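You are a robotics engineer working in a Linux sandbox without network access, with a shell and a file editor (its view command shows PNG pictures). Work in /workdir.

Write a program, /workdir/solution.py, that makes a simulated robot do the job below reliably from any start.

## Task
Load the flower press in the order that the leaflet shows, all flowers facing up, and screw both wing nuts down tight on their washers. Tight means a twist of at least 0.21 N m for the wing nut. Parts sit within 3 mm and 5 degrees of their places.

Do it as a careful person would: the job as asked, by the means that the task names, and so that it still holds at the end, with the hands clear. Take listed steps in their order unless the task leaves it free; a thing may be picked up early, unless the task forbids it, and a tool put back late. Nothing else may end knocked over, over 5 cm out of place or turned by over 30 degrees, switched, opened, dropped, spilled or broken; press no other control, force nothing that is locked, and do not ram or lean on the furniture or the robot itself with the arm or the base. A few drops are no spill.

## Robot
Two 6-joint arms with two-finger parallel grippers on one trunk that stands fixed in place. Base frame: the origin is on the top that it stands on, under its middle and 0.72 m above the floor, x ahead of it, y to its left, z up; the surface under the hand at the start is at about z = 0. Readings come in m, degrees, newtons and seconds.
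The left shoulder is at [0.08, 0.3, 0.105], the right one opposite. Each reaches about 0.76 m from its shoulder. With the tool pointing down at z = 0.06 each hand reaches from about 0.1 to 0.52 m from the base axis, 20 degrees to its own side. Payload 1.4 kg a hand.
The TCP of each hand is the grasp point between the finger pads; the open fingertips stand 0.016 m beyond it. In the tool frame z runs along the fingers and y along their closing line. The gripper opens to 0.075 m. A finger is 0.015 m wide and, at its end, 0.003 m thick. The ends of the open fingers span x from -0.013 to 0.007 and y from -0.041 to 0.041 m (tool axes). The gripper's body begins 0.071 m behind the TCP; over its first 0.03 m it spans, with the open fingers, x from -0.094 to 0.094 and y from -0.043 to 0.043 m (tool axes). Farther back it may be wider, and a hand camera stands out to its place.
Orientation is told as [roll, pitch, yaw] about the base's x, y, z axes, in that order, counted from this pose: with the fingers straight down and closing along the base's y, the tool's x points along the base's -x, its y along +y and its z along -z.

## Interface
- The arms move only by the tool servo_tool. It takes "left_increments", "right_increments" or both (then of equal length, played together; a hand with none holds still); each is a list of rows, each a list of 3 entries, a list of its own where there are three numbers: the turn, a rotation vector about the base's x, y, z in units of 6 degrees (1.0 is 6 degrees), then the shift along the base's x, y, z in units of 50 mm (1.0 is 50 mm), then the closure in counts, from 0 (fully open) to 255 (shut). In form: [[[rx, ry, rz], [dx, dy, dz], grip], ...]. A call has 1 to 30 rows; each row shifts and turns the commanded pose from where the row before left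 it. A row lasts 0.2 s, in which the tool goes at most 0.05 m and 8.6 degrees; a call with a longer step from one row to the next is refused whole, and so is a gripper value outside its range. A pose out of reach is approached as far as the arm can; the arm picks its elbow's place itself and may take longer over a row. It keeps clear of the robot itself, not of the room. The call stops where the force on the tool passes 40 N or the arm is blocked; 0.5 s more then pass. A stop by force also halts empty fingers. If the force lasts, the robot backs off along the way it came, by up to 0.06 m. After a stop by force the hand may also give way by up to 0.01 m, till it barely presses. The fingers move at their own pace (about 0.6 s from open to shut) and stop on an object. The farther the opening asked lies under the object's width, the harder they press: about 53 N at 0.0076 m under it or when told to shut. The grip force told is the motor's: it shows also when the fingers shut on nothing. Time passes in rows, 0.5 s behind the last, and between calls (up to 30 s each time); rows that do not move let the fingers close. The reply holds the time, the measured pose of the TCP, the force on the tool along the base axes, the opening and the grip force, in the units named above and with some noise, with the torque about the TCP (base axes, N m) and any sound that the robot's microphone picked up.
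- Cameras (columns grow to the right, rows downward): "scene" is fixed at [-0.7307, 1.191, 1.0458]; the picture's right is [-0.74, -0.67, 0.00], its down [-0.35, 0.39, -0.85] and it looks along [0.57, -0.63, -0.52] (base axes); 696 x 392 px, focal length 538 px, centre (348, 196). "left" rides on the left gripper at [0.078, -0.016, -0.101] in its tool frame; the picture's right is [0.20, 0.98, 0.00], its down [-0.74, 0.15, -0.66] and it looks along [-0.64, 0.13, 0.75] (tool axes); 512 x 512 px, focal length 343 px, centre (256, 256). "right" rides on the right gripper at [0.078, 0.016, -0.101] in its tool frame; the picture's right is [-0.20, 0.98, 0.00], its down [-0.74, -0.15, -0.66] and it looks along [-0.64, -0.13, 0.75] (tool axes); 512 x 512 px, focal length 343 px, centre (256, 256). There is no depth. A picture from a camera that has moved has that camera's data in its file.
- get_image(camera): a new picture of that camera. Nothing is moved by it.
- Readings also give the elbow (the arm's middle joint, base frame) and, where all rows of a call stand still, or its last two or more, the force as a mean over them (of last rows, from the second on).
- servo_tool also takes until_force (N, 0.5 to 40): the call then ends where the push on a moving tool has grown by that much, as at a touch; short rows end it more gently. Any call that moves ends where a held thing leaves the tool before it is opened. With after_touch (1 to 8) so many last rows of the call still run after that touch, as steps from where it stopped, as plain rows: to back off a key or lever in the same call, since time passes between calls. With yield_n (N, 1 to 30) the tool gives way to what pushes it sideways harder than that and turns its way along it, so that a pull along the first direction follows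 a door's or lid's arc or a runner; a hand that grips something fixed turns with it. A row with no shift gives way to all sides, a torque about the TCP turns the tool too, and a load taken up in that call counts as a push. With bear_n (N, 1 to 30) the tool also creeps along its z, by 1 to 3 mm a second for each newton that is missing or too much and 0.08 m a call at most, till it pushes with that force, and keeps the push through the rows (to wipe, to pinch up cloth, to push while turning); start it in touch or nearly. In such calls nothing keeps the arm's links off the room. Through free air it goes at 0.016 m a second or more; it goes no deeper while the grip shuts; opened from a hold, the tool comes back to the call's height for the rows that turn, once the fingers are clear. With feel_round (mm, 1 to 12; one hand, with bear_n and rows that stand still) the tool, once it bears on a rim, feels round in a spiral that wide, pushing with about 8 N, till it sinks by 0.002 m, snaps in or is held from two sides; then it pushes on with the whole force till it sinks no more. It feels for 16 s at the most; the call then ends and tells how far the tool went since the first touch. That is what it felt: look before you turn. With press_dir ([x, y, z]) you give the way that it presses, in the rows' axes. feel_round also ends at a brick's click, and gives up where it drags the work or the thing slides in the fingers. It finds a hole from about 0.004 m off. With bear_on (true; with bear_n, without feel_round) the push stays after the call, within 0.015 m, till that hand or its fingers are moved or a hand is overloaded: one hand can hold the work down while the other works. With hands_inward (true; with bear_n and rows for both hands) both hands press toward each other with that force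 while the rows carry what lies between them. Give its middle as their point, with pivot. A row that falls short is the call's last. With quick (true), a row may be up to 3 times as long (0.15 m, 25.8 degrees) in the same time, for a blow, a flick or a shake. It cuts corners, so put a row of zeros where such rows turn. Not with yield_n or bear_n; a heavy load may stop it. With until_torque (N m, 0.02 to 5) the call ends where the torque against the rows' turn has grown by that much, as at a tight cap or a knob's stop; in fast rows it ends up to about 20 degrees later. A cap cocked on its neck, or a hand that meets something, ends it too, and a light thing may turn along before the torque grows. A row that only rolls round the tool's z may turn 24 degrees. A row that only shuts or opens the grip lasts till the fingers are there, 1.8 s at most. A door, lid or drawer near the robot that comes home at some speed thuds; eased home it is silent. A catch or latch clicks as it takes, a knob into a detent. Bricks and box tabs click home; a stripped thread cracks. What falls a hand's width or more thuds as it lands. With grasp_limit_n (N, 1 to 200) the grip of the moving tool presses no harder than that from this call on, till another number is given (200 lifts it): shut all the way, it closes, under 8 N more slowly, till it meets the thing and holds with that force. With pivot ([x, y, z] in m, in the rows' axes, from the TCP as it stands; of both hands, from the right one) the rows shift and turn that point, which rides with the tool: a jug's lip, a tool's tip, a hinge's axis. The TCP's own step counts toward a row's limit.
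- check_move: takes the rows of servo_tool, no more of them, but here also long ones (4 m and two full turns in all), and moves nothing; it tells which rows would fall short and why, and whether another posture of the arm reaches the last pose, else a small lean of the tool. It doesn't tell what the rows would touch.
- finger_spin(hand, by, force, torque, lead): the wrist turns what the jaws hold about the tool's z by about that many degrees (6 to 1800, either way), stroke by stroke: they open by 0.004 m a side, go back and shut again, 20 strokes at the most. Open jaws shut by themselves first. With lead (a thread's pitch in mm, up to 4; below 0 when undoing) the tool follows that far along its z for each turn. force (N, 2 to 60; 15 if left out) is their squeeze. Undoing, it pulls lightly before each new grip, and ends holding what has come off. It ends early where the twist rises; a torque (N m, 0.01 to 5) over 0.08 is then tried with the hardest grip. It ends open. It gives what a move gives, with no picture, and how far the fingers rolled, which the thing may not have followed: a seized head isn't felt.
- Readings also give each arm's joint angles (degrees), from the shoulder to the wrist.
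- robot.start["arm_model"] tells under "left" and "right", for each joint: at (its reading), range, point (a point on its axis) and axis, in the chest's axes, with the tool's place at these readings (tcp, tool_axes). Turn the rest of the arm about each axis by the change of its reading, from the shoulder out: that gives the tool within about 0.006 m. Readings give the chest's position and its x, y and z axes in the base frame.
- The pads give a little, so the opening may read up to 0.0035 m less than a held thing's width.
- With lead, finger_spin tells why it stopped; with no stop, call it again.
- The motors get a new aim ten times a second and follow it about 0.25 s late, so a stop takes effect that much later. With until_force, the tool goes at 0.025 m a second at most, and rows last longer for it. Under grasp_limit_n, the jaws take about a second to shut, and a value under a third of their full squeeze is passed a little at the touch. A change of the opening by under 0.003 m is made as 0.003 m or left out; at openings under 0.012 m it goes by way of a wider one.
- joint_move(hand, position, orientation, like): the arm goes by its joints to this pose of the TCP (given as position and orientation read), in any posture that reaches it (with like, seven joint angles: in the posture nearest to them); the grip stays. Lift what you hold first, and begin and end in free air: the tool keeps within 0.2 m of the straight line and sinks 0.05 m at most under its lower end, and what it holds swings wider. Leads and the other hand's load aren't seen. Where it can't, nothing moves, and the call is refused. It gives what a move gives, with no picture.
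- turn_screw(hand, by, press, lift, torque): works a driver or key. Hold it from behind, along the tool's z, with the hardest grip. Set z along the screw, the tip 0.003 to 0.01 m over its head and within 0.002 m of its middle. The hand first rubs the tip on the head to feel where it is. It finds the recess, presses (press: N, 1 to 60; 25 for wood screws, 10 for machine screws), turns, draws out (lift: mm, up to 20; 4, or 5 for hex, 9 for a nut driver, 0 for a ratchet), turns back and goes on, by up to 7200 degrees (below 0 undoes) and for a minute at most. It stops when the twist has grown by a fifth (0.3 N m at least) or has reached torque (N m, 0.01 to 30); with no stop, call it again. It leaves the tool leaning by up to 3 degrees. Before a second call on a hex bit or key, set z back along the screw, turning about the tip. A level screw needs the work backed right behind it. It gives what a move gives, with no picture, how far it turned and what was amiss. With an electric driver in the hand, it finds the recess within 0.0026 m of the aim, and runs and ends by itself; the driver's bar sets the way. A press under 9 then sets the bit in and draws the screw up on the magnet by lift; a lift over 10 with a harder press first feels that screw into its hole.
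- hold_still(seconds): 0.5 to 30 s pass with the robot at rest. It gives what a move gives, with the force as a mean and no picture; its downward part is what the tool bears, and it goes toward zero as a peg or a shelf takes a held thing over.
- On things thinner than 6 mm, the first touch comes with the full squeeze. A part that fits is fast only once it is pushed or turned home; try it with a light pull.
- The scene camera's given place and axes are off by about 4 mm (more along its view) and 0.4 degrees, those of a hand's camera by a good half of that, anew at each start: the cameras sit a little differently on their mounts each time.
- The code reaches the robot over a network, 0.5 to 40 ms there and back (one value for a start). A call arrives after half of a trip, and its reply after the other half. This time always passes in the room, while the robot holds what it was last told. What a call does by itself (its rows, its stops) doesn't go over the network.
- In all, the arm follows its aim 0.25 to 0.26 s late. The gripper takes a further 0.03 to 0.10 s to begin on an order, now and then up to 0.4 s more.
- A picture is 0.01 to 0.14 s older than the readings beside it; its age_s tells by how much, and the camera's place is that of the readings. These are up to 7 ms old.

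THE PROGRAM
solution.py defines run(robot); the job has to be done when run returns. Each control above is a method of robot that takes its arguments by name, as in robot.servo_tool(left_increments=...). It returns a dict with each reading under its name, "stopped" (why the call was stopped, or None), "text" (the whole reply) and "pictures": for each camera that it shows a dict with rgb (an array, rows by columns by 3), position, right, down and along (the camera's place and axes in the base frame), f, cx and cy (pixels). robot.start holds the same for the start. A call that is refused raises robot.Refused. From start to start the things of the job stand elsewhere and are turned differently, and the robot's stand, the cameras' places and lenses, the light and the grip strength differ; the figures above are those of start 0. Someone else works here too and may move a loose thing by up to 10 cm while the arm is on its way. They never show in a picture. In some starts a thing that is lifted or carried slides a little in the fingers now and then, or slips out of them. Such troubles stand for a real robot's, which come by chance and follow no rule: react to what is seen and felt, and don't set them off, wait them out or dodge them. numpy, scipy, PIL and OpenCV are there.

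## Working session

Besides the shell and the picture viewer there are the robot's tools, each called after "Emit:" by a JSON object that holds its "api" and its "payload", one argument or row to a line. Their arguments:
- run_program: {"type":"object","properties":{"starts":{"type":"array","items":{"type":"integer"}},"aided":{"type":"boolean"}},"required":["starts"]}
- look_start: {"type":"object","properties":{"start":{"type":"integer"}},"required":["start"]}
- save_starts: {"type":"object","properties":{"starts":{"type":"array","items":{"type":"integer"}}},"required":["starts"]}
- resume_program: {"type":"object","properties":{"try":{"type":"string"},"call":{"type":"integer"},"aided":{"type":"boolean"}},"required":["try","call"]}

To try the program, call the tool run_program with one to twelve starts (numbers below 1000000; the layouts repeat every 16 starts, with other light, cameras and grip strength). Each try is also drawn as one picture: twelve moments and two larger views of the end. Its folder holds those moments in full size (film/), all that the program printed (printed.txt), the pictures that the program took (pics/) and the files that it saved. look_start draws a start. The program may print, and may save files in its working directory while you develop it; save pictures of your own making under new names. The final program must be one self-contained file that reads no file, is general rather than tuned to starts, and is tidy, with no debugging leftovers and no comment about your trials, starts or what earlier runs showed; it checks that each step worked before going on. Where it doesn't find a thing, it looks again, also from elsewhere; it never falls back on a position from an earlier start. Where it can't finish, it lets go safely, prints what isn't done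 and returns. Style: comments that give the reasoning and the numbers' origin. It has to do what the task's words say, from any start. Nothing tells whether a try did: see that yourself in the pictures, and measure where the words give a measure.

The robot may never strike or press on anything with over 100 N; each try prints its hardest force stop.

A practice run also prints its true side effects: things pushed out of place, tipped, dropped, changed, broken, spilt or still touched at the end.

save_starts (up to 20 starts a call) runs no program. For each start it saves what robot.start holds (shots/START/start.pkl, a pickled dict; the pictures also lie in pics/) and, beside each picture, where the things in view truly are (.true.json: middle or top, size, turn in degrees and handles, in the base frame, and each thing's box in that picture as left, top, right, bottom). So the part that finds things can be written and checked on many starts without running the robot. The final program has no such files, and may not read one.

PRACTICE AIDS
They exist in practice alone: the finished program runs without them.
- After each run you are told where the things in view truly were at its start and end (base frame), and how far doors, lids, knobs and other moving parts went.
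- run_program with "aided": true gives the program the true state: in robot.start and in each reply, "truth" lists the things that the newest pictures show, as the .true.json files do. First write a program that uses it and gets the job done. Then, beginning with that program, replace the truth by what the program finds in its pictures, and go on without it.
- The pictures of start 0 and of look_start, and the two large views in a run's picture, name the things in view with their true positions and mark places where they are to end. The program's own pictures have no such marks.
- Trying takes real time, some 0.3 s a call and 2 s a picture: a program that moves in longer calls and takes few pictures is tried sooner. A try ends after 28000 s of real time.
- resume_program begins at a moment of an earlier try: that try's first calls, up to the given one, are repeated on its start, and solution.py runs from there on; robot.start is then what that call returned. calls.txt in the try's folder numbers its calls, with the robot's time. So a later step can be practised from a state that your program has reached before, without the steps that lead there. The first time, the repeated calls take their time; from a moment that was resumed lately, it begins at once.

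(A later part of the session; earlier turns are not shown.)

```bash
cd /workdir/dev; cat p7_press.py
```

```text
# ---------------------------------------------------------------------------
# The job
# ---------------------------------------------------------------------------

TRIES = 6                        # of each step
# From where the leaflet is read: x, y, z, yaw and pitch for the left arm, mirrored for the right.
READING = ((0.02, 0.20, 0.39, -30, 62), (0.00, 0.20, 0.39, -45, 62), (-0.03, 0.20, 0.35, -15, 70),
           (-0.03, 0.15, 0.35, -35, 70))

# The job asks for 0.21 N m. Up to 0.47 the fingers stay on the wings and the thread takes no harm.
TIGHT = 0.36
SQUEEZE_PER_TWIST = 40           # N per N m: the wings pry the fingers apart, which tells the twist a second time
FORK = 0.015                     # the fingers' opening beside the hub, which is 13.8 mm across
FORK_LAG = 33                    # degrees that they then turn before their edges meet the wings
STROKE = 195                     # degrees: half a turn of the nut, and a run-up
PITCH = 1 * MM                   # of the thread


class Job(Workplace):
    def persist(self, what, step, done):
        """Repeats a step until a look shows that it has worked."""
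        for _ in range(TRIES):
            try:
                step()
            except Trouble as trouble:
                self.recover(trouble)
            if done():
                self.stray = None
                debug('DONE', what, self.main.reply['time_s'])
                return
        raise Trouble(f"{what} has failed {TRIES} times")

    def survey(self):
        for arm in (self.helper, self.main):
            for view in self.calibrate(arm):
                self.note(view, "pad", [RAIL_TOP + 3 * MM])
        view = self.press_view()
        base = Fit(SHEET, shift(0, 0, BASE_TOP) @ self.press, [view], (0, 0, 1, 2 * MM, 2 * MM, 0), (8, 6, 4, 2.5))
        self.press = shift(0, 0, -BASE_TOP) @ base.pose
        self.measure_press(view)

    def read_order(self):
        """The layers as the leaflet shows them, from the bottom up."""
        for arm in (self.main, self.helper):
            self.use(arm).rise()
            arm.swing(0)
            order = None
            for x, y, z, yaw, pitch in READING:
                goal = tool_pose((x, y * arm.side, z), yaw * arm.side, pitch)
                if order is None and arm.room(goal) > JOINT_MARGIN:
                    arm.move(goal)
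                    order = read_leaflet(arm.look())
            arm.swing(0)
            if order:
                return order
        raise Trouble("the leaflet can't be read")

    # -- strips and washers --------------------------------------------------

    def enter_bolts(self, seat, depth):
        """Brings the held part, which is to end at seat, onto the bolts until their tips are depth into it."""
        arm, part = self.main, self.main.load
        holes = carry(seat, part.holes)

        def at(height):
            return shift(0, 0, BOLT_TOP + height - holes[0, 2]) @ seat @ inverse(part.in_hand)

        def entered():
            now = carry(self.track(arm), part.holes)
            debug('entered', (now - holes)[:, :2].ravel() * 1e3, (now[:, 2] - BOLT_TOP) * 1e3)
            return np.abs(now - holes)[:, :2].max(), now[:, 2].max() < BOLT_TOP - depth / 2

        arm.travel(at(8 * MM))
        for _ in range(6):
            self.track(arm)
            arm.settle(at(2 * MM), carry(part.in_hand, part.holes), 0.6 * MM, 1.2 * MM)
            arm.move(at(-depth), 0.02)
            aside, deep = entered()
            if aside < 1.5 * MM and not deep:
                arm.move(at(-depth - MM), 0.02)
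                aside, deep = entered()
            if aside < 3 * MM and deep:
                return
            arm.move(at(6 * MM), 0.03)
        raise Trouble(f"the {part.name} does not go onto the bolts")

    def slide_down(self, seat):
        """Lowers the held part along the bolts until the fingertips all but touch the stack, and lets go."""
        arm, part = self.main, self.main.load
        goal = seat @ inverse(part.in_hand)
        lowest = carry(goal, np.vstack(finger_shape(part.width, [(0, 2)]).pieces))[:, 2].min()
        gap, start = max(self.top - lowest, 0) + MM, arm.pose[2, 3] - goal[2, 3]
        # In one long move the hand would stray sideways by 2 mm, more than the holes' clearance.
        for height in np.linspace(start, gap, max(int((start - gap) / 0.012), 0) + 2)[1:]:
            arm.move(shift(0, 0, height) @ goal, 0.05)
        self.release(arm)

    def lies_on_stack(self, strip, seat, view):
        """Whether a picture shows a strip's face and outline at seat, with both bolts standing out of it."""
        fit = Fit(strip.shape, seat, [view], [0.1, 0.1, 1, MM, MM, 0.2 * MM], (4, 2.5, 1.5))
        bolts = [self.fit_bolts(view, seat[2, 3], [side]).support for side in (-1, 1)]
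        debug('placed', strip.name, sp(inverse(seat) @ fit.pose), round(fit.support, 2), print_on(view, fit.pose)[0], np.array(bolts))
        return fit.support > 0.36 and min(bolts) > 0.25 and print_on(view, fit.pose)[0] == strip.name

    def add_layer(self, name):
        model, let_go = Strip(name), False

        def seat():
            return shift(0, 0, self.top + model.thickness) @ self.press

        def step():
            nonlocal let_go
            let_go, strip = False, self.find(name)
            self.take(strip)
            if strip.in_hand[1, 1] < 0:   # it could only be taken the other way round
                strip.in_hand = strip.in_hand @ turn(EZ, 180)
            self.enter_bolts(seat(), 4.5 * MM)
            self.slide_down(seat())
            let_go = True

        def done():
            # One that has slipped out may have fallen onto the bolts. One that was let go there gets more looks.
            for aside in (0, 0.04, -0.04)[:3 if let_go else 1]:
                view = self.press_view(aside)
                if self.lies_on_stack(model, seat(), view):
                    self.top += model.thickness
                    self.measure_press(view)
                    return True
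            if let_go:
                self.stray, self.hint = name, np.zeros(3)
            return False

        self.hint = np.zeros(3)
        self.persist(f"laying the {name}", step, done)
        self.left[name] -= 1

    def add_washer(self, side):
        model = Washer()

        def step():
            washer = self.find("washer")
            self.take(washer)
            held = tool_pose(np.zeros(3), -90 * self.main.side) @ washer.in_hand
            seat = shift(self.bolt(side)[:2], self.top + washer.thickness) @ turn(EZ, heading(held[:3, 0]))
            self.enter_bolts(seat, 3.5 * MM)
            self.slide_down(seat)

        def done():
            self.main.aim_opening(0.06)
            view, seat = self.press_view(), shift(self.bolt(side)[:2], self.top + model.thickness)
            fit = Fit(Shape(WASHER.pieces), seat, [view], [1, 1, 0, MM, MM, MM])
            debug('washer', sp(inverse(seat) @ fit.pose), round(fit.support, 2))
            self.measure_press(view)
            model.pose = fit.pose
            return fit.support > 0.45 and apart(seat, fit.pose) < 4 * MM

        self.turn_to(side)
        self.hint = self.bolt(side) - 0.1 * EX
        self.persist("putting a washer on", step, done)
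        self.fitted.append(model)
        self.left["washer"] -= 1

    # -- wing nuts -----------------------------------------------------------

    def study(self, nut):
        """One picture leaves it open which way a nut lies, so it is looked at from two sides, and a third if need be."""
        spot, views, relief = carry(nut.pose, HUB_HEIGHT * EZ), [], self.relief(loose=False)
        best = None
        while len(views) < 3 and (best is None or best.support < 0.5):
            view = self.look_at(spot, views, CARRY_HEIGHT)
            if view is None:
                break
            views.append(view)
            if len(views) > 1:
                found = [other for view in views for other in find_nuts(view, relief, spot[2], views, spot)
                         if not self.on_press(other)]
                again = nut.refit(views, nut.ROUGH)
                if again.support > 0.45:
                    found.append(Nut().seen(again, view))
                best = max(found, key=lambda other: other.support, default=best)
                debug('study', len(views), [(round(o.tilt), round(float(o.support), 2)) for o in found], sp((best or nut).pose)[3:], round((best or nut).wings))
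        if best is None:
            self.mistaken.append(shift(spot))
            raise Lost(nut, "does not show where it was believed to be")
        nut.pose, nut.support = best.pose, best.support
        if nut.tilt < 20:
            nut.pose = shift(nut.pose[:3, 3]) @ turn(EZ, nut.wings)
        resting = nut.resting(nut.pose, relief)
        debug('studied', round(nut.tilt), round(np.degrees(nut.pose[2, 0])), (resting - nut.pose)[2, 3] * 1e3)
        if apart(resting, nut.pose) < 2 * MM:
            nut.pose = resting

    def stand_up(self, arm, nut, side):
        """Has an arm set a lying nut down on the lid, where the main arm reaches it, on the rim of its seat
        and as nearly upright as the hand can hold it there. Returns whether it found a way to."""
        def tipped(spot, tilt, yaw):
            rim = HUB_RADIUS * abs(np.sin(np.radians(tilt)))
            return shift(spot[:2], self.top + rim + 0.5 * MM) @ turn(EZ, yaw) @ turn(EX, tilt)

        nut.grip = self.choose(arm, nut, nut.useful_grips(nut.pose))
        if nut.grip is None:
            return False
        relief = self.relief(without=nut)
        in_hand = inverse(nut.grip.tool(relief)) @ nut.pose
        spots = [self.bolt(share * side) for share in (0.45, 0, -0.45)]
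        spots = spots[:1] + [spot for spot in spots[1:] if self.main.distance(spot) < UPRIGHT_REACH - 0.02]
        # Where a nut was lost from sight, it may still stand.
        spots = [spot for spot in spots if not self.doubted(shift(spot))] or spots
        way = min((1, -1), key=lambda way: (tipped(spots[0], 30 * way, 0) @ inverse(in_hand))[2, 2])
        yaws = sorted(range(-180, 180, 15), key=lambda yaw: abs(wrap(yaw - nut.wings)))
        places = [tipped(spot, tilt * way, yaw) for tilt in range(15, 41, 5) for spot in spots for yaw in yaws]
        place = self.first_place(arm, nut, in_hand, places, relief)
        if place is None:
            return False
        debug('upright at', round(angle_between(place[:3, 2], EZ)), round(tool_yaw(place @ inverse(in_hand))), place[:2, 3] * 1e3)
        self.pick(arm, nut.grip)
        self.lay(arm, self.first_place(arm, nut, nut.in_hand, [place] + places, relief, place))
        nut.pose = shift(nut.pose[:2, 3], self.top) @ turn(EZ, nut.wings)
        return True

    def bring_nut_nearer(self, nut):
        """Has either arm move a nut to a place from which the main arm can take it by the wings,
        even if it falls 8 mm and 12 degrees off."""
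        def suits(place):
            middle, tilt = carry(place, HUB_HEIGHT * EZ), 0 if nut.tilt < 20 else Nut.TILTS[0]
            wings = heading(np.cross(EZ, place[:3, 2]) if tilt else place[:3, 0])
            poses = (nut.resting(shift(middle) @ turn(EZ, wings + 12 * by) @ shift(0, 8 * MM * off, 0)
                                 @ turn(EX, tilt) @ shift(0, 0, -HUB_HEIGHT), relief)
                     for by, off in ((0, 0), (-1, -1), (1, 1), (-1, 1), (1, -1)))
            return all(self.suits_main(nut.useful_grips(pose), pose, relief) for pose in poses)

        relief = self.relief(without=nut)
        if not any(self.move_part(arm, nut, suits) for arm in self.nearest(nut.pose[:3, 3])):
            self.mistaken.append(nut.pose)
            raise Lost(nut, "lies where neither hand gets at it")

    def take_nut(self, side):
        """Ends with a nut upright between the fingers. The nuts lie on their sides, and the hand can't
        lean far enough to take one like that and screw it on, so it is first stood up on the lid."""
        for _ in range(5):
            nut = self.find("wing nut")
            self.study(nut)
            if nut.tilt < 20:
                grip = self.choose(self.main, nut, nut.useful_grips(nut.pose))
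                if grip:
                    self.pick(self.main, grip)
                    return nut
            elif any(self.stand_up(arm, nut, side) for arm in self.nearest(nut.pose[:3, 3])):
                continue
            self.bring_nut_nearer(nut)
        raise Trouble("the wing nut does not come to stand upright")

    def fork(self, side, height, yaw):
        """The hand over a nut whose seat is at height, with the fingers' edges equally far from the bolt."""
        return tool_pose([*self.bolt(side)[:2], height + 5.5 * MM + TIP], yaw) @ shift(2.1 * MM, 0, 0)

    def stroke_start(self, side):
        """The yaw from which the wrist can make a whole stroke, with the camera on the robot's side."""
        def possible(start):
            return all(self.main.room(self.fork(side, height, start - back)) > JOINT_MARGIN + 2
                       for back in (0, STROKE / 2, STROKE + 12) for height in (BOLT_TOP + 0.01, self.top))

        start = next(filter(possible, sorted(range(0, 210, 3), key=lambda start: abs(start - STROKE / 2))), None)
        if start is None:
            raise Trouble("the wrist has too little room at the bolt")
        return start

    def stroke(self, poses, start, degrees, **options):
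        """Turns clockwise through poses(yaw), 7.4 degrees a row after a gentle first one."""
        turns = np.linspace(min(3.5, degrees / 3), degrees, max(int(np.ceil((degrees - 3.5) / 7.4)) + 1, 3))
        return self.main.follow([poses(start - turned) for turned in [*turns, degrees]], **options)

    def seen_on_bolt(self, side, nut):
        """Whether the nut shows squarely on the bolt. With its axis known, one picture tells its height."""
        views, spread = [self.main.look()], (0, 0, 8, 0.2 * MM, 0.2 * MM, MM)
        best = None
        if nut.pose is not None:
            guesses = [shift(self.bolt(side)[:2], nut.pose[2, 3] + up * MM) @ turn(EZ, nut.wings + by)
                       for up in (0, -1, 1) for by in (0, -8, 8)]
            best = best_fit(NUT, guesses, views, spread, (4, 2.5, 1.5), 0.55)
        if best is None or best.support < 0.45:
            guesses = [shift(self.bolt(side)[:2], height) @ turn(EZ, wings) for wings in range(0, 180, 12)
                       for height in np.linspace(self.top + WASHER_THICKNESS, BOLT_TOP, 4)]
            best = best_fit(NUT, guesses, views, spread, (4, 2.5, 1.5), 0.6)
        # A bare bolt has up to 0.26 of support and no brass. A nut has 0.3 and a quarter at least, in deep shadow.
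        brass = Brass(views[0], best.pose[2, 3] + HUB_HEIGHT).share(best.pose)
        debug('on bolt', round(best.pose[2, 3] * 1e3, 1), round(heading(best.pose[:3, 0])), round(best.support, 2), 'expected', nut.pose is not None and (round(nut.pose[2, 3] * 1e3, 1), round(nut.wings)), round(brass, 2))
        seen = best.support > (0.25 if brass > 0.12 else 0.4)
        if seen:
            nut.pose = best.pose
        return seen

    def start_thread(self, side, start):
        """Sets an upright nut on a bolt's tip and gives it half a turn under a light push."""
        def at(height, yaw=start):
            wings = heading((tool_pose(np.zeros(3), yaw) @ nut.in_hand)[:3, 0])
            return shift(self.bolt(side)[:2], BOLT_TOP + height) @ turn(EZ, wings) @ inverse(nut.in_hand)

        arm, nut = self.main, self.take_nut(side)
        # Brass shows poorly against the lid's wood, so its place in the hand is measured over the mat.
        arm.travel(tool_pose((0, 0.16 * arm.side, CARRY_HEIGHT), start - 90))
        self.track(arm)
        arm.travel(at(0.012) @ shift(-0.012, 0, 0))   # a little aside, so that it does not hide the bolt
        self.measure_press(arm.look(), [side])
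        arm.move(at(6 * MM), 0.05)
        miss = arm.settle(at(1.5 * MM), carry(nut.in_hand, nut.holes), 0.5 * MM, MM)
        # It sinks 1.5 mm onto the tapered tip. The arm is soft: aiming 4 mm lower pushes with about 10 N.
        for height in (-1.5 * MM, -4 * MM):
            arm.move(at(height), 0.02)
        debug('on tip', round(miss, 1), (carry(arm.pose @ nut.in_hand, np.zeros(3)) - self.bolt(side)) * 1e3, arm.force)
        self.stroke(lambda yaw: at(-5.5 * MM, yaw), start, 180)
        debug('turned', (carry(arm.pose @ nut.in_hand, np.zeros(3)) - self.bolt(side)) * 1e3, arm.force, arm.torque)
        arm.move(arm.pose, 0.02)
        nut.pose, arm.load = arm.pose @ nut.in_hand, None
        arm.set_opening(MAX_OPENING)
        return nut

    def twist(self):
        """What the wrist's motors feel about the upright, in N m, friction included."""
        self.main.send([self.main.aim] * 2)
        return self.main.torque[2]

    def fork_stroke(self, side, nut, start):
        """Gripping the wing tips, the fingers slip at 0.3 N m. So they straddle the hub like a fork and
        push the wings round with their edges, for half a turn or until the twist has risen to TIGHT."""
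        def poses(yaw):
            return self.fork(side, max(nut.pose[2, 3] - PITCH / 4, self.top + WASHER_THICKNESS), yaw)

        def first_yaw():
            # Closing 15 degrees short of the wings, the fingers can't press on a nut that is already tight.
            return min(start, start + 8 - (start + 8 - (nut.wings - FORK_LAG + 15)) % 180)

        arm, end = self.main, start - STROKE
        arm.aim_opening(MAX_OPENING)
        arm.travel(poses(first_yaw()))
        if not self.seen_on_bolt(side, nut):
            raise Lost(nut, "is not on its bolt")
        if abs(wrap(first_yaw() - tool_yaw(arm.pose))) > 20:
            return
        yaw = first = first_yaw()
        arm.settle(poses(first), [[0, side * 0.01, TIP] for side in (-1, 1)], level=0.9 * MM, tries=4)
        arm.set_opening(FORK, grasp_limit_n=HARDEST)
        if arm.opening < FORK + 3 * MM:
            stopped = self.stroke(poses, first, first - end, until_torque=0.15)
            felt, yaw = [self.twist()], first + wrap(tool_yaw(arm.pose) - first + 100) - 100
            debug('stroke', round(first), round(yaw), stopped, arm.torque, arm.squeeze, arm.opening, arm.force)
            seated = stopped or arm.squeeze > 0.08 * SQUEEZE_PER_TWIST
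            nut.free_twists += [] if seated else felt
            while seated:
                by_wrist = np.mean(felt[-2:]) - np.median(nut.free_twists or [0.11])
                debug('  twist', round(yaw), round(by_wrist, 2), arm.squeeze, arm.opening, (arm.pose[:3, 3] - poses(yaw)[:3, 3]) * 1e3)
                # Both readings mislead once the hand has been pushed off the bolt's axis.
                if np.linalg.norm((arm.pose - poses(yaw))[:2, 3]) > 3.5 * MM and arm.squeeze > 0.2 * SQUEEZE_PER_TWIST:
                    break
                nut.tight = (by_wrist + arm.squeeze / SQUEEZE_PER_TWIST) / 2 > TIGHT
                if nut.tight or yaw < end - 8 or arm.opening > FORK + 4.5 * MM:
                    break
                self.stroke(poses, yaw, 4)
                felt, yaw = felt + [self.twist()], yaw - 4
        turned = max(wrap(nut.wings - FORK_LAG - first + 15, 180) - 15 + first - yaw, 0)
        nut.pose = nut.pose @ shift(0, 0, -PITCH * turned / 360) @ turn(EZ, -turned)
        arm.set_opening(MAX_OPENING)

    def screw_down(self, side, nut, start):
        """It has 5 mm of thread to go: ten strokes, and two or three to tighten."""
        for _ in range(20):
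            self.fork_stroke(side, nut, start)
            if nut.tight:
                return
        raise Trouble("the wing nut does not come tight")

    def add_nut(self, side):
        def step():
            nonlocal nut
            self.use(self.main).aim_opening(MAX_OPENING)
            self.main.travel(self.fork(side, BOLT_TOP + 0.01, start))
            if not self.seen_on_bolt(side, nut):
                nut = self.start_thread(side, start)
            self.screw_down(side, nut, start)

        self.turn_to(side)
        nut, start = Nut(), self.stroke_start(side)
        debug('start', self.main.hand, start)
        self.hint = self.bolt(side) * 0.5 - 0.11 * EX
        self.persist("screwing a wing nut on", step, lambda: nut.tight)
        self.fitted.append(nut)
        self.left["wing nut"] -= 1
        return nut

    def prove_nut(self, side, nut):
        """Tries a nut once more with a fresh hold. Drawing the second one down may have eased the first."""
        self.turn_to(side)
        self.use(self.main)
        nut.tight = False
        self.persist("tightening a wing nut again", lambda: self.screw_down(side, nut, self.stroke_start(side)),
                     lambda: nut.tight)

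    def work(self):
        self.survey()
        order = self.read_order()
        checkpoint(self, 'read')
        for name in order:
            self.add_layer(name)
        checkpoint(self, 'lid')
        for side in (-1, 1):
            self.add_washer(side)
        checkpoint(self, 'washers')
        self.nuts()

    def nuts(self):
        first = self.add_nut(1)
        checkpoint(self, 'nut')
        self.prove_nut(-1, self.add_nut(-1))
        self.prove_nut(1, first)

    def withdraw(self):
        """Leaves both hands empty, raised and away from the press."""
        for arm in sorted(self.arms, key=lambda arm: arm is not self.active):
            for step in (self.put_down, self.open_hand, self.park):
                try:
                    step(arm)
                except Trouble as trouble:
                    print(f"While the {arm.hand} arm withdrew, {trouble}.")

    def put_down(self, arm):
        """With no free place for a held part, it is lowered to just above what lies under it."""
        if arm.load:
            arm.move(arm.load.resting(arm.pose @ arm.load.in_hand, self.relief(), 2 * MM) @ inverse(arm.load.in_hand), 0.05)

    @staticmethod
    def open_hand(arm):
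        arm.load = None
        arm.set_opening(MAX_OPENING)


def run(robot):
    job = None
    try:
        job = Job(robot)
        job.work()
        print("The press is loaded as the leaflet shows, and both wing nuts are tight.")
    except Trouble as trouble:
        print(f"Not finished: {trouble}.")
        if job:
            print("Still to be fitted:", ", ".join(f"{count} x {name}" for name, count in job.left.items() if count))
    if job:
        job.withdraw()
```

```bash
cd /workdir/dev; cat p5_parts.py p6_job.py
```

```text
# ---------------------------------------------------------------------------
# The parts, and the ways to take them
# ---------------------------------------------------------------------------

HARDEST = 200                    # as a grip limit, this lifts the limit
OPEN_HAND = hand_points(MAX_OPENING)
FINGER_ROOM = 0.012              # the open fingers stand this much wider than the part


class Grip:
    """A point of a part between the pads, which close along a line of it (both in the part's frame).
    depths: how far the fingertips should reach past the point, and how far they must."""

    def __init__(self, part, point, closing, pitch, depths, widths=None):
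        self.part, self.point, self.closing, self.pitch, self.depths = part, point, closing, pitch, depths
        self.exact = widths is None  # whether the part stays as it lies when the fingers close
        # The pads give by up to 3.5 mm, and a part that is gripped a little askew reads wider.
        self.widths = widths or (part.width - 3.5 * MM, part.width + 2.5 * MM)
        self.opening = self.widths[1] - 2.5 * MM + FINGER_ROOM
        self.hand = hand_points(np.mean(self.widths), self.opening)

    def tool(self, relief, pose=None):
        """The tool's pose, as deep as the things around allow; None if that is not deep enough."""
        pose = self.part.pose if pose is None else pose
        point, closing = carry(pose, self.point), pose[:3, :3] @ self.closing
        if not self.exact:
            closing = unit(closing * [1, 1, 0])
        down = unit(closing[2] * closing - EZ)
        tool = (frame(np.c_[np.cross(closing, down), closing, down], point) @ turn(EY, -self.pitch)
                @ shift(-TIP_MIDDLE, 0, self.depths[0] - TIP))
        tool = shift(0, 0, max(0, -relief.clearance(tool, self.hand))) @ tool
        return tool if TIP - carry(inverse(tool), point)[2] > self.depths[1] else None


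class Part:
    """A loose part. pose is where it was last seen; in_hand is its pose in the tool's frame."""
    # How far off a pose may be when it is looked at again (degrees, metres), for the fits.
    spread = (2, 3, 3, 4 * MM, 4 * MM, 3 * MM)
    reaches = (10, 6, 4, 2.5, 1.5)
    slip = (3, 4, 3, 3 * MM, 3 * MM, 3 * MM)   # likewise, in the hand

    def __init__(self, name, shape, width, squeeze, holes):
        self.name, self.shape = name, shape
        self.width, self.squeeze = width, squeeze   # between the fingers, and their force in N
        self.holes = np.array(holes, float)         # where the bolts enter it
        self.pose = self.in_hand = self.grip = self.support = self.merit = None

    def seen(self, fit, view):
        """Takes a fit as its pose. Its merit is the greater, the more of it showed and the nearer."""
        self.pose, self.support = fit.pose, fit.support
        self.merit = fit.support ** 2 * fit.count / np.linalg.norm(fit.pose[:3, 3] - view.eye)
        return self

    def corners(self, pose=None):
        return carry(self.pose if pose is None else pose, np.vstack(self.shape.pieces))

    def is_at(self, pose):
        """Whether something seen at this pose is this same part."""
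        return np.linalg.norm(pose[:2, 3] - self.pose[:2, 3]) < 0.018

    def underside(self, pose):
        return self.corners(pose)

    def resting(self, pose, relief, gap=0.0):
        """The pose raised or lowered till the part is gap above what lies under it."""
        points = self.underside(pose)
        return shift(0, 0, gap - (points[:, 2] - relief.under(points)).min()) @ pose

    def refit(self, views, spread=None):
        """The best fit within a centimetre or so of where it was last seen."""
        guesses = [shift(x * MM, y * MM, 0) @ self.pose for x in (0, -6, 6) for y in (0, -6, 6)]
        return best_fit(self.shape, guesses, views, spread or self.spread, self.reaches, 0.55)


class Strip(Part):
    """A pad, a blotter or the lid. It is held by its long edges, so nothing touches the flowers."""
    FACE = np.array([[x, y, 0] for x in np.arange(-99, 100, 3) for y in np.arange(-26, 27, 4)
                     if np.hypot(abs(x) - HOLE_SPAN / MM, y) > 8]) * MM   # points all over it, except at the holes

    def __init__(self, name):
        # The gentlest grips that keep them from turning in the fingers; far too little to buckle a sheet.
        shape, width, self.thickness, squeeze = {"pad": (SHEET, 0.054, 0.004, 8), "lid": (BOARD, 0.056, 0.010, 25)
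                                                 }.get(name, (SHEET, 0.054, 0.002, 5))
        super().__init__(name, shape, width, squeeze, [[x, 0, -self.thickness] for x in (-HOLE_SPAN, HOLE_SPAN)])

    def is_at(self, pose):
        seen = inverse(self.pose) @ pose
        return abs(seen[0, 3]) < 0.1 and abs(seen[1, 3]) < 0.025 and abs(seen[1, 0]) < 0.2

    def underside(self, pose):
        return carry(pose, self.FACE - self.thickness * EZ)

    def lies_on(self, pose):
        """Whether some of it is above a strip at that pose."""
        points = carry(inverse(pose) @ self.pose, self.FACE)
        above = points[(np.abs(points[:, :2]) < [HALF_LENGTH, 0.028]).all(1), 2]
        return len(above) > 5 and above.mean() > 0

    def grips(self):
        """Near its middle, so that it hangs level, and with both holes in the camera's view.
        The first ones bring it onto the press the way round that the leaflet draws."""
        depths = (min(self.thickness + 3 * MM, 10 * MM), 0.0)
        return [Grip(self, way * x * EX, way * EY, pitch, depths) for way in (1, -1)
                for pitch in (15, 28, 0) for x in (-0.018, 0.0, -0.036, 0.018)]


class Washer(Part):
    spread = (1, 1, 0, 3 * MM, 3 * MM, 0.2 * MM)   # it lies flat, at a height that is known
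    reaches = (6, 4, 2.5, 1.5)
    slip = (4, 4, 0, 2 * MM, 2 * MM, MM)
    thickness = WASHER_THICKNESS

    def __init__(self):
        super().__init__("washer", WASHER, 0.018, HARDEST, [[0, 0, -WASHER_THICKNESS]])

    def grips(self):
        return [Grip(self, np.zeros(3), self.pose[:3, :3].T @ turn(EZ, yaw)[:3, 1], pitch, (3.2 * MM, 0.0))
                for pitch in (0, 20, 40, -25) for yaw in (-90, 90, -60, 60, -120, 120, -30, 30, 0, -150, 150, 180)]


class Nut(Part):
    """A wing nut. It is handled by the tips of its wings, and by its hub where they can't be reached."""
    TILTS = (117, 97, 133, 149)      # of its bore: lying on the flat, or partly on the mat's edge
    spread = (1.5, 1.5, 6, 3 * MM, 3 * MM, 0.3 * MM)   # one picture can't tell how far off so small a thing is
    ROUGH = (6, 6, 6, 3 * MM, 3 * MM, 2 * MM)          # while it isn't known how it lies
    reaches = (6, 4, 4, 2.5, 1.5)
    slip = (6, 2, 2, 0.5 * MM, 2 * MM, 2 * MM)

    def __init__(self):
        super().__init__("wing nut", NUT, 2 * WING_TIP[0], HARDEST, [[0, 0, 0]])
        self.free_twists = []        # what the wrist felt while the nut still ran freely on its bolt
        self.tight = False

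    @property
    def tilt(self):
        return angle_between(self.pose[:3, 2], EZ)

    @property
    def wings(self):
        return heading(self.pose[:3, 0])

    def wing_grips(self, pitches):
        """The fingertips stay 5 mm above its seat, so that they clear the washer."""
        return [Grip(self, WING_TIP[1] * EZ, way * EX, pitch, (WING_TIP[1] - 5 * MM, 0.5 * MM))
                for pitch in pitches for way in (1, -1)]

    @staticmethod
    def wings_level(pose):
        """With one wing up on the mat's edge, the other is too low for a fingertip to catch it."""
        return abs(pose[2, 0]) < np.sin(np.radians(6))

    def useful_grips(self, pose):
        """The grips by which it can be screwed on, or else stood up, from this pose.
        For that, the hand leans as far toward the wings as the table allows. On the raised lid it can lean the
        other way by 45 degrees (fingers' backs down) or 60 (camera down). From the tilt that is left, the
        nut falls onto its seat by itself if that is under 47 degrees; 35 leaves a margin."""
        tilt, grips = angle_between(pose[:3, 2], EZ), []
        if tilt < 20:
            return self.wing_grips([0])
        for grip in self.wing_grips((40, 35, 30, 25, 20, -30, -25, -20, -15, -10)):
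            camera_side = np.cross(pose[:3, :3] @ grip.closing, -EZ) @ pose[:3, 2]
            left = tilt - abs(grip.pitch) - (45 if grip.pitch > 0 else 60)
            if camera_side * grip.pitch > 0 and left < 36 and self.wings_level(pose):
                grips.append((left, grip))
        return [grip for _, grip in sorted(grips, key=lambda entry: entry[0])]

    def grips(self):
        """Any grip that will do to move it, the most upright first."""
        across = self.pose[:3, :3].T @ unit(np.cross(EZ, self.pose[:3, 0]))
        along = self.pose[:3, :3].T @ unit(self.pose[:3, 0] * [1, 1, 0])
        for pitch in sorted(range(-35, 46, 5), key=abs):
            yield from self.wing_grips([pitch]) * bool(self.wings_level(self.pose))
            yield from (Grip(self, 5 * MM * EZ, way * unit(across + skew * along), pitch, (5 * MM, -1.0 * MM),
                             (5 * MM, 24 * MM)) for skew in (0, 0.2, -0.2, 0.4, -0.4, 0.6, -0.6) for way in (1, -1))


# ---------------------------------------------------------------------------
# The workplace: what is where, and taking and laying down any part
# ---------------------------------------------------------------------------

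# Where an arm first looks at the mat: x, y, z, yaw and pitch for the left one, mirrored for the right.
# The postures differ widely, so that each joint's error shows, and together they cover the arm's racks.
TOUR = ((-0.04, 0.10, 0.12, -45, 10), (-0.05, 0.20, 0.13, -5, 10), (-0.06, 0.33, 0.13, -10, 10),
        (-0.04, 0.27, 0.11, -60, 10), (-0.07, 0.24, 0.11, 25, 15), (0.00, 0.14, 0.11, -95, 10),
        (-0.04, 0.15, 0.10, -130, 0), (-0.02, 0.38, 0.11, -40, 20))
STRIPS = {"pad": 4, "pink": 1, "yellow": 1, "purple": 1, "lid": 1}


class Workplace:
    def __init__(self, robot):
        mat = find_mat(View(robot.start["pictures"]["scene"]))
        if mat is None:
            mat = find_mat(View(robot.get_image(camera="scene")["pictures"]["scene"]))
        if mat is None:
            raise Trouble("the mat with the press does not show")
        self.arms = [Arm(robot, hand, mat) for hand in ("left", "right")]
        # The nearer arm works at the press. The other one brings it what it can't reach.
        self.main, self.helper = self.arms[::1 if mat[1, 3] >= 0 else -1]
        self.active = None
        self.press = turn(EZ, -90 * self.main.side)   # x along it, away from the main arm
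        self.top = BASE_TOP          # of the stack
        self.fitted = []             # the washers and nuts that are on the bolts
        self.loose = []              # the parts that lie about, as far as they are known
        self.left = dict(STRIPS, **{"washer": 2, "wing nut": 2})   # how many are still to be fitted
        self.hint = np.zeros(3)      # where a part was last lost
        self.stray = None            # its name, until it has been looked for
        self.mistaken = []           # poses at which a closer look found nothing

    # -- room ----------------------------------------------------------------

    def use(self, arm):
        """Only one arm works at a time. The other waits, swung outward."""
        if arm is not self.active:
            self.park(self.arms[arm is self.arms[0]])
            self.active = arm
        return arm

    def turn_to(self, side):
        """Washers and nuts need an upright hand, so each bolt is served by the nearer arm."""
        self.main, self.helper = sorted(self.arms, key=lambda arm: arm.distance(self.bolt(side)))

    def nearest(self, spot):
        """The arms by their distance from a spot. Changing arms is worth 0.1 m."""
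        return sorted(self.arms, key=lambda arm: arm.distance(spot) - 0.1 * (arm is self.active))

    @staticmethod
    def park(arm):
        if arm.fixes:
            arm.rise()
        arm.swing(45)

    def relief(self, without=None, loose=True):
        """What stands on the table. The raised table with the leaflet begins right behind the mat."""
        things = [block(0, 0, *MAT_HALF, MAT_TOP), block(MAT_HALF[0] + 0.3, 0, 0.3, 0.7, 1.0)]
        things += [block(x, y, 0.003, 0.023, RAIL_TOP) for x in (-0.055, 0.055) for y in RAIL_ROWS]
        things += [ring(5 * MM, PEDESTAL_TOP) + [x, y, 0] for x, y in PEDESTALS]
        things += [carry(self.press, points) for points in (
            block(0, 0, 0.106, 0.034, BASE_TOP), block(0, 0, HALF_LENGTH, 0.028, self.top),
            ring(3 * MM, BOLT_TOP, -HOLE_SPAN), ring(3 * MM, BOLT_TOP, HOLE_SPAN))]
        # The robot's own mast, in three steps, and the feet of its arms.
        own = [ring(0.050, 0.045), ring(0.042, 0.09), ring(0.025, 1.0)]
        own += [points for arm in self.arms for points in (
            ring(0.045, 0.15) + arm.kin.points[0] * [1, 1, 0], block(*arm.kin.points[0, :2], 0.04, 0.1, 0.005))]
        things += [carry(self.main.to_mat, points) for points in own]
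        return Relief(things + [part.corners() for part in self.fitted + self.loose * loose if part is not without])

    @staticmethod
    def fits(arm, tool, hand, relief, margin=JOINT_MARGIN):
        """Whether the hand gets down to a pose, clear of its joints' ends and of things."""
        if tool is None or arm.room(tool) < margin:
            return False
        way = arm.way_up(tool)[::-1] + [tool]
        passed = [between(a, b, share) for a, b in zip(way, way[1:]) for share in (0, 0.25, 0.5, 0.75, 1)]
        return (min(relief.clearance(pose, hand) for pose in passed) > -0.1 * MM
                and min(arm.room(pose) for pose in way) > margin)

    def can_go(self, arm, tool, hand, relief):
        """Likewise, and clear of the robot itself."""
        return self.fits(arm, tool, hand, relief) and self.use(arm).follows(arm.way_up(tool)[::-1] + [tool])

    # -- looking -------------------------------------------------------------

    def calibrate(self, arm):
        """Looks at the mat from each posture of the tour, and again until the arm's model has twice
        foretold where the grid would show to a third of a square. Returns the pictures."""
        views, foretold, relief = [], 0, self.relief()
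        self.use(arm)
        for count, (x, y, z, yaw, pitch) in enumerate(TOUR * 2):
            if foretold >= 2 and count >= len(TOUR):
                break
            goal = tool_pose((x, y * arm.side, z), yaw * arm.side, pitch)
            if self.can_go(arm, goal, OPEN_HAND, relief):
                arm.move(goal)
                view = arm.look(afresh=foretold < 2)
                if view.surprise is not None:
                    foretold += len(arm.fixes) > 2 and np.linalg.norm(view.surprise[3:]) < GRID / 3
                    views.append(view)
        if foretold < 2:
            raise Trouble(f"the {arm.hand} camera does not find its place over the mat")
< truncated lines 282-315 >
... if height < BOLT_TOP - 6 * MM and x < HALF_LENGTH and y < part.width / 2:
                holes += 1 if np.hypot(x - HOLE_SPAN, y) < 6 * MM else 2
        return holes > 1

    def note(self, view, name, heights):
        """Adds what a picture shows of one kind of part to what is known. The better sighting counts."""
        finder = {"washer": find_washers, "wing nut": find_nuts}.get(name, find_strips)
        relief = self.relief(loose=False)
        for part in (part for height in heights for part in finder(view, relief, height)):
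            same = [other for other in self.loose if other.name == part.name and (
                other.is_at(part.pose) or STRIPS.get(part.name) == 1) or type(other) is type(part) and apart(
                other.pose, part.pose) < 8 * MM]
            debug('note', part.name, sp(part.pose), round(part.support, 2), round(part.merit), len(same), self.on_press(part))
            if self.left[part.name] and not self.on_press(part) and all(part.merit > other.merit for other in same):
                self.loose = [other for other in self.loose if other not in same] + [part]

    def doubted(self, pose):
        return sum(np.linalg.norm(pose[:2, 3] - other[:2, 3]) < 0.012 for other in self.mistaken)

    def known(self, name):
        """The loose parts of a name: the likeliest first, then those nearest to where one was last."""
        return sorted((part for part in self.loose if part.name == name), key=lambda part: (
            2 * self.doubted(part.pose) + (part.support < 0.5), np.linalg.norm(part.pose[:2, 3] - self.hint[:2])))

    def search(self, name, count):
        """Looks over the table until count parts of a name are known: outward from where a part was last,
        first the near spots, these again from another side, then likewise the far ones."""
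        xs = (-0.03, -0.16) if name in STRIPS else (-0.11, -0.21, 0.04)
        spots = sorted(((x, y, 0.01) for x in xs for y in np.arange(-0.45, 0.46, 0.15)),
                       key=lambda spot: np.linalg.norm(spot - self.hint))
        near, far, earlier = [(*self.hint[:2], 0.01)] + spots[:4], spots[4:], {}
        for spot in near * 2 + far * 2:
            if sum(not self.doubted(part.pose) for part in self.known(name)) >= count:
                break
            view = self.look_at(np.array(spot), earlier.get(spot, ()), 0.125 if name in STRIPS else 0.105)
            if view is not None:
                earlier[spot] = [view]
                # What fell near the press may lie on top of it.
                on_stack = np.linalg.norm(spot) < 0.2 and self.top > 0.025
                self.note(view, name, [0.014, self.top + 4 * MM] if on_stack else [0.014])

    def find(self, name):
        """A loose part of this name. One that has gone astray is looked for first: it may lie on others."""
        stray, self.stray = self.stray, None
        if stray:
            self.search(stray, min(len(self.known(stray)) + 1, self.left[stray]))
        if stray != name:
            self.search(name, 1)
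        if not self.known(name):
            raise Trouble(f"no {name} is to be found")
        return self.known(name)[0]

    def forget(self, part):
        self.loose = [other for other in self.loose if other is not part]
        self.hint = part.pose[:3, 3]

    def fit_bolts(self, view, foot, sides=(-1, 1)):
        """The press's pose, fitted to what shows of its bolts above the height foot."""
        return Fit(bolts_shape(foot + MM, sides), self.press, [view], [0, 0, 0.5, 1.5 * MM, 1.5 * MM, 0],
                   (6, 4, 3, 2, 1.5),
                   ignore=lambda points, pixels, view: ~view.shows(pixels) | (points[:, 2] < foot + 1.5 * MM))

    def measure_press(self, view, sides=(-1, 1)):
        """The base has a millimetre or two of play in its cradle, so the bolts are measured again and again."""
        fit = self.fit_bolts(view, self.top + 2 * MM * bool(self.fitted), sides)
        debug('press', sp(fit.pose), round(fit.support, 2), [(carry(fit.pose, [s * HOLE_SPAN, 0, 0]) - self.bolt(s))[:2] * 1e3 for s in sides])
        if fit.support > 0.4:
            self.press = fit.pose

    def bolt(self, side):
        return carry(self.press, [side * HOLE_SPAN, 0, 0])

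    def press_view(self, aside=0.0):
        """A picture along the press, with both bolts in it."""
        arm = self.use(self.main)
        arm.travel(tool_pose((aside / 4, 0.05 * arm.side, 0.1), (300 * aside - 90) * arm.side, 10))
        return arm.look()

    # -- taking and laying down ----------------------------------------------

    def choose(self, arm, part, grips):
        """The first of these grips that the arm can make, or None."""
        relief = self.relief(without=part)
        for grip in grips:
            tool = grip.tool(relief)
            if self.can_go(arm, tool, grip.hand, relief):
                debug('grip', arm.hand, part.name, grip.exact, grip.pitch, round(tool_yaw(tool)), tool[:3, 3] * 1e3, round(arm.room(tool)))
                return grip
        return None

    def straddle(self, arm, grip):
        """Brings the open fingers down beside a part. Someone may move it meanwhile, so it is looked at
        from just above, and again when the fingers are down."""
        part, relief = grip.part, self.relief(without=grip.part)
        self.use(arm).aim_opening(grip.opening)
        goal, down = grip.tool(relief), False
        for _ in range(8):
            # Fingertips that rub on the table can't be steered, so they touch it only at the very end.
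            lift = max(2.5 * MM - relief.clearance(goal, grip.hand), 0) if down else HOVER
            if down:
                arm.move(shift(0, 0, lift) @ goal, 0.05)
                arm.settle(shift(0, 0, lift) @ goal, level=MM, height=0.6 * MM, tries=5)
            else:
                arm.travel(shift(0, 0, lift) @ goal)
            view = arm.look()
            fit = Fit(part.shape, part.pose, [view], part.spread, part.reaches) if down else part.refit([view])
            debug('down' if down else 'hover', part.name, sp(fit.pose), round(fit.support, 2), show(twist_between(part.pose, fit.pose)), show(twist_between(shift(0, 0, lift) @ goal, arm.pose)), arm.force)
            if down:
                down = fit.support > 0.6 * part.support and np.linalg.norm((fit.pose - part.pose)[:3, 3]) < 4 * MM
                if down and np.linalg.norm((arm.pose - goal)[:2, 3]) < 1.8 * MM:
                    if lift > 0.5 * MM:
                        arm.move(goal, 0.03)
                    return
                continue
            if fit.support < min(0.35, 0.7 * part.support) or isinstance(part, Strip) and not is_strip(part.name, view, fit):
                self.mistaken.append(part.pose)
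                raise Lost(part, "is not where it was seen")
            before, goal = goal, grip.tool(relief, part.seen(fit, view).pose)
            if goal is None:
                raise Lost(part, "lies with no room for the fingers")
            down = apart(before, goal) < 8 * MM
        raise Trouble(f"the fingers don't get beside the {part.name}")

    def pick(self, arm, grip):
        """Grips a part and lifts it."""
        part = grip.part
        self.straddle(arm, grip)
        arm.set_opening(0, grasp_limit_n=part.squeeze)
        debug('closed', arm.opening, arm.squeeze, arm.force)
        if not (arm.holds and grip.widths[0] < arm.opening < grip.widths[1]):
            arm.set_opening(grip.opening)
            raise Lost(part, f"was missed by the {arm.hand} hand")
        part.in_hand = inverse(arm.pose) @ part.pose
        if grip.exact:
            # While it still rests on something, its height is known, and so its place in the hand shows best.
            view = arm.look()
            fit = Fit(part.shape, part.pose, [view], [0.5, 0.5, part.spread[2], 2 * MM, 2 * MM, 0.3 * MM], part.reaches)
            debug('gripped', sp(inverse(part.pose) @ fit.pose), round(fit.support, 2), sp(inverse(view.tool) @ fit.pose))
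            part.in_hand = inverse(view.tool) @ fit.pose
        arm.load, part.grip = part, grip
        self.forget(part)
        arm.rise()

    def track(self, arm, needed=True):
        """Measures afresh how the part lies in the hand, since it may have slid. Returns its true pose."""
        part, view = arm.load, arm.look()
        guess = view.tool @ part.in_hand
        fit = Fit(part.shape, guess, [view], [0.3] * 3 + [0.2 * MM] * 3, (2.5, 1.5))
        # What slips mostly turns about the line between the fingertips.
        pivot, line = carry(view.tool, (TIP - 4 * MM) * EZ), view.tool[:3, 1]
        guesses = [shift(z * MM * view.tool[:3, 2] + x * MM * view.tool[:3, 0]) @ turn(line, tilt, pivot) @ guess
                   for tilt in (0, -4, 4, -9, 9, -15, 15) for x, z in ((0, 0), (0, 3), (-5, 0), (5, 0))]
        loose = best_fit(part.shape, guesses, [view], part.slip, (8, 6, 4, 2.5, 1.5), 0.52, axes=guess[:3, :3])
        debug('track', sp(loose.pose), 'slip', sp(inverse(guess) @ loose.pose), round(loose.support, 2), round(fit.support, 2))
        if loose.support > fit.support + 0.05:
            fit = loose
        if fit.support > 0.33:
            part.in_hand = inverse(view.tool) @ fit.pose
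        elif needed:
            raise Trouble(f"the {part.name} does not show in the {arm.hand} hand")
        return view.tool @ part.in_hand

    def release(self, arm):
        part, arm.load = arm.load, None
        arm.set_opening(part.grip.opening)
        arm.rise()

    def first_place(self, arm, part, in_hand, places, relief, otherwise=None):
        """The first of these poses of a part to which the arm can bring it."""
        return next((place for place in places
                     if self.can_go(arm, place @ inverse(in_hand), part.grip.hand, relief)), otherwise)

    def lay(self, arm, place):
        """Sets the held part down at a pose."""
        part = arm.load
        arm.travel(shift(0, 0, HOVER) @ place @ inverse(part.in_hand))
        if isinstance(part, Strip):
            self.track(arm, needed=False)
        goal = place @ inverse(part.in_hand)
        goal = shift(0, 0, max(0, -self.relief().clearance(goal, part.grip.hand))) @ goal
        arm.move(shift(0, 0, 4 * MM) @ goal, 0.05)
        arm.move(goal, 0.03)
        arm.settle(goal, level=2 * MM, height=0.8 * MM, tries=3)
        part.pose, part.support = place, 1.0
        self.loose.append(part)
        self.hint = place[:3, 3]
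        self.release(arm)

    def free_places(self, part, pose):
        """Poses in which a part that lay at pose could be laid down, the nearest to the press first:
        level on an empty rack for a strip, else as it lay, turned any way, on a bare part of the mat."""
        relief = self.relief()
        if isinstance(part, Strip):
            way = turn(EZ, 180 * (pose[0, 0] < 0))
            places = [shift(0, row, RAIL_TOP + part.thickness) @ way for row in sorted(RAIL_ROWS, key=abs)]
            return [shift(0, 0, MM) @ place for place in places
                    if part.resting(place, relief)[2, 3] < place[2, 3] + MM]
        spots = sorted(((x, y, 0) for x in (-0.085, 0, 0.08) for y in np.arange(-0.28, 0.281, 0.035)),
                       key=lambda spot: np.hypot(spot[0] + 0.05, spot[1]))
        return (part.resting(shift(spot) @ turn(EZ, yaw) @ shift(-pose[:3, 3]) @ pose, relief, MM) for spot in spots
                if relief.under(np.vstack([ring(radius * MM, 0) for radius in range(0, 27, 3)]) + spot).max() < MAT_TOP + MM
                for yaw in sorted(range(-180, 180, 30), key=abs))

    def move_part(self, arm, part, suits):
        """Has an arm lay a part down at a free place that suits. Returns whether it found a way to."""
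        grip = self.choose(arm, part, part.grips())
        if grip is None:
            return False
        relief, part.grip = self.relief(without=part), grip
        place = self.first_place(arm, part, inverse(grip.tool(relief)) @ part.pose,
                                 filter(suits, self.free_places(part, part.pose)), relief)
        if place is None:
            return False
        debug('move to', sp(place))
        self.pick(arm, grip)
        self.lay(arm, place)
        return True

    def suits_main(self, grips, place, relief):
        """Whether the main arm could take a part from a place by one of these grips, with room to spare."""
        return any(self.fits(self.main, grip.tool(relief, place), grip.hand, relief, 2 * JOINT_MARGIN) for grip in grips)

    def clear_away(self, strip):
        """Moves a strip that is in the way to an empty rack."""
        if not any(self.move_part(arm, strip, lambda place: True) for arm in (self.main, self.helper)):
            raise Lost(strip, "is in the way, and neither hand gets at it")

    def take(self, part):
        """Takes a strip or a washer with the main arm. If it can't get at it, the other arm brings it nearer."""
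        for other in [other for other in self.loose if isinstance(other, Strip) and other is not part]:
            if other.lies_on(part.pose) or other.lies_on(self.press):
                self.clear_away(other)
        def suits(place):
            return self.suits_main(usual, place, self.relief(without=part))

        grips = part.grips()
        usual = grips[:len(grips) // 2]
        grip = self.choose(self.main, part, usual)
        if grip is None:
            if not self.move_part(self.helper, part, suits):
                # The only racks that both arms reach may be taken by strips that are needed later.
                nearest = sorted((other for other in self.loose if isinstance(other, Strip)
                                  and other.pose[1, 3] * self.main.side < 0), key=lambda other: abs(other.pose[1, 3]))
                if nearest and nearest[0] is not part and self.move_part(
                        self.main, nearest[0], lambda place: place[1, 3] * self.main.side > 0):
                    self.move_part(self.helper, part, suits)
            grip = self.choose(self.main, part, part.grips())
        if grip is None:
            raise Lost(part, "lies where neither hand gets at it")
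        self.pick(self.main, grip)

    def recover(self, trouble):
        """After a failed step: nothing in the hands, and the working arm up and out of the way."""
        print(f"Trying again: {trouble}.")
        debug('RECOVER', trouble)
        if isinstance(trouble, Lost):
            self.forget(trouble.part)
            self.stray = trouble.part.name
        arm = self.active
        try:
            arm.rise()
            if arm.load:
                part = arm.load
                lying = arm.pose @ part.in_hand
                place = self.first_place(arm, part, part.in_hand, self.free_places(part, lying), self.relief())
                if place is None:
                    raise Trouble(f"there is no place for the {part.name}")
                self.lay(arm, place)
        except Lost as lost:
            self.recover(lost)
```

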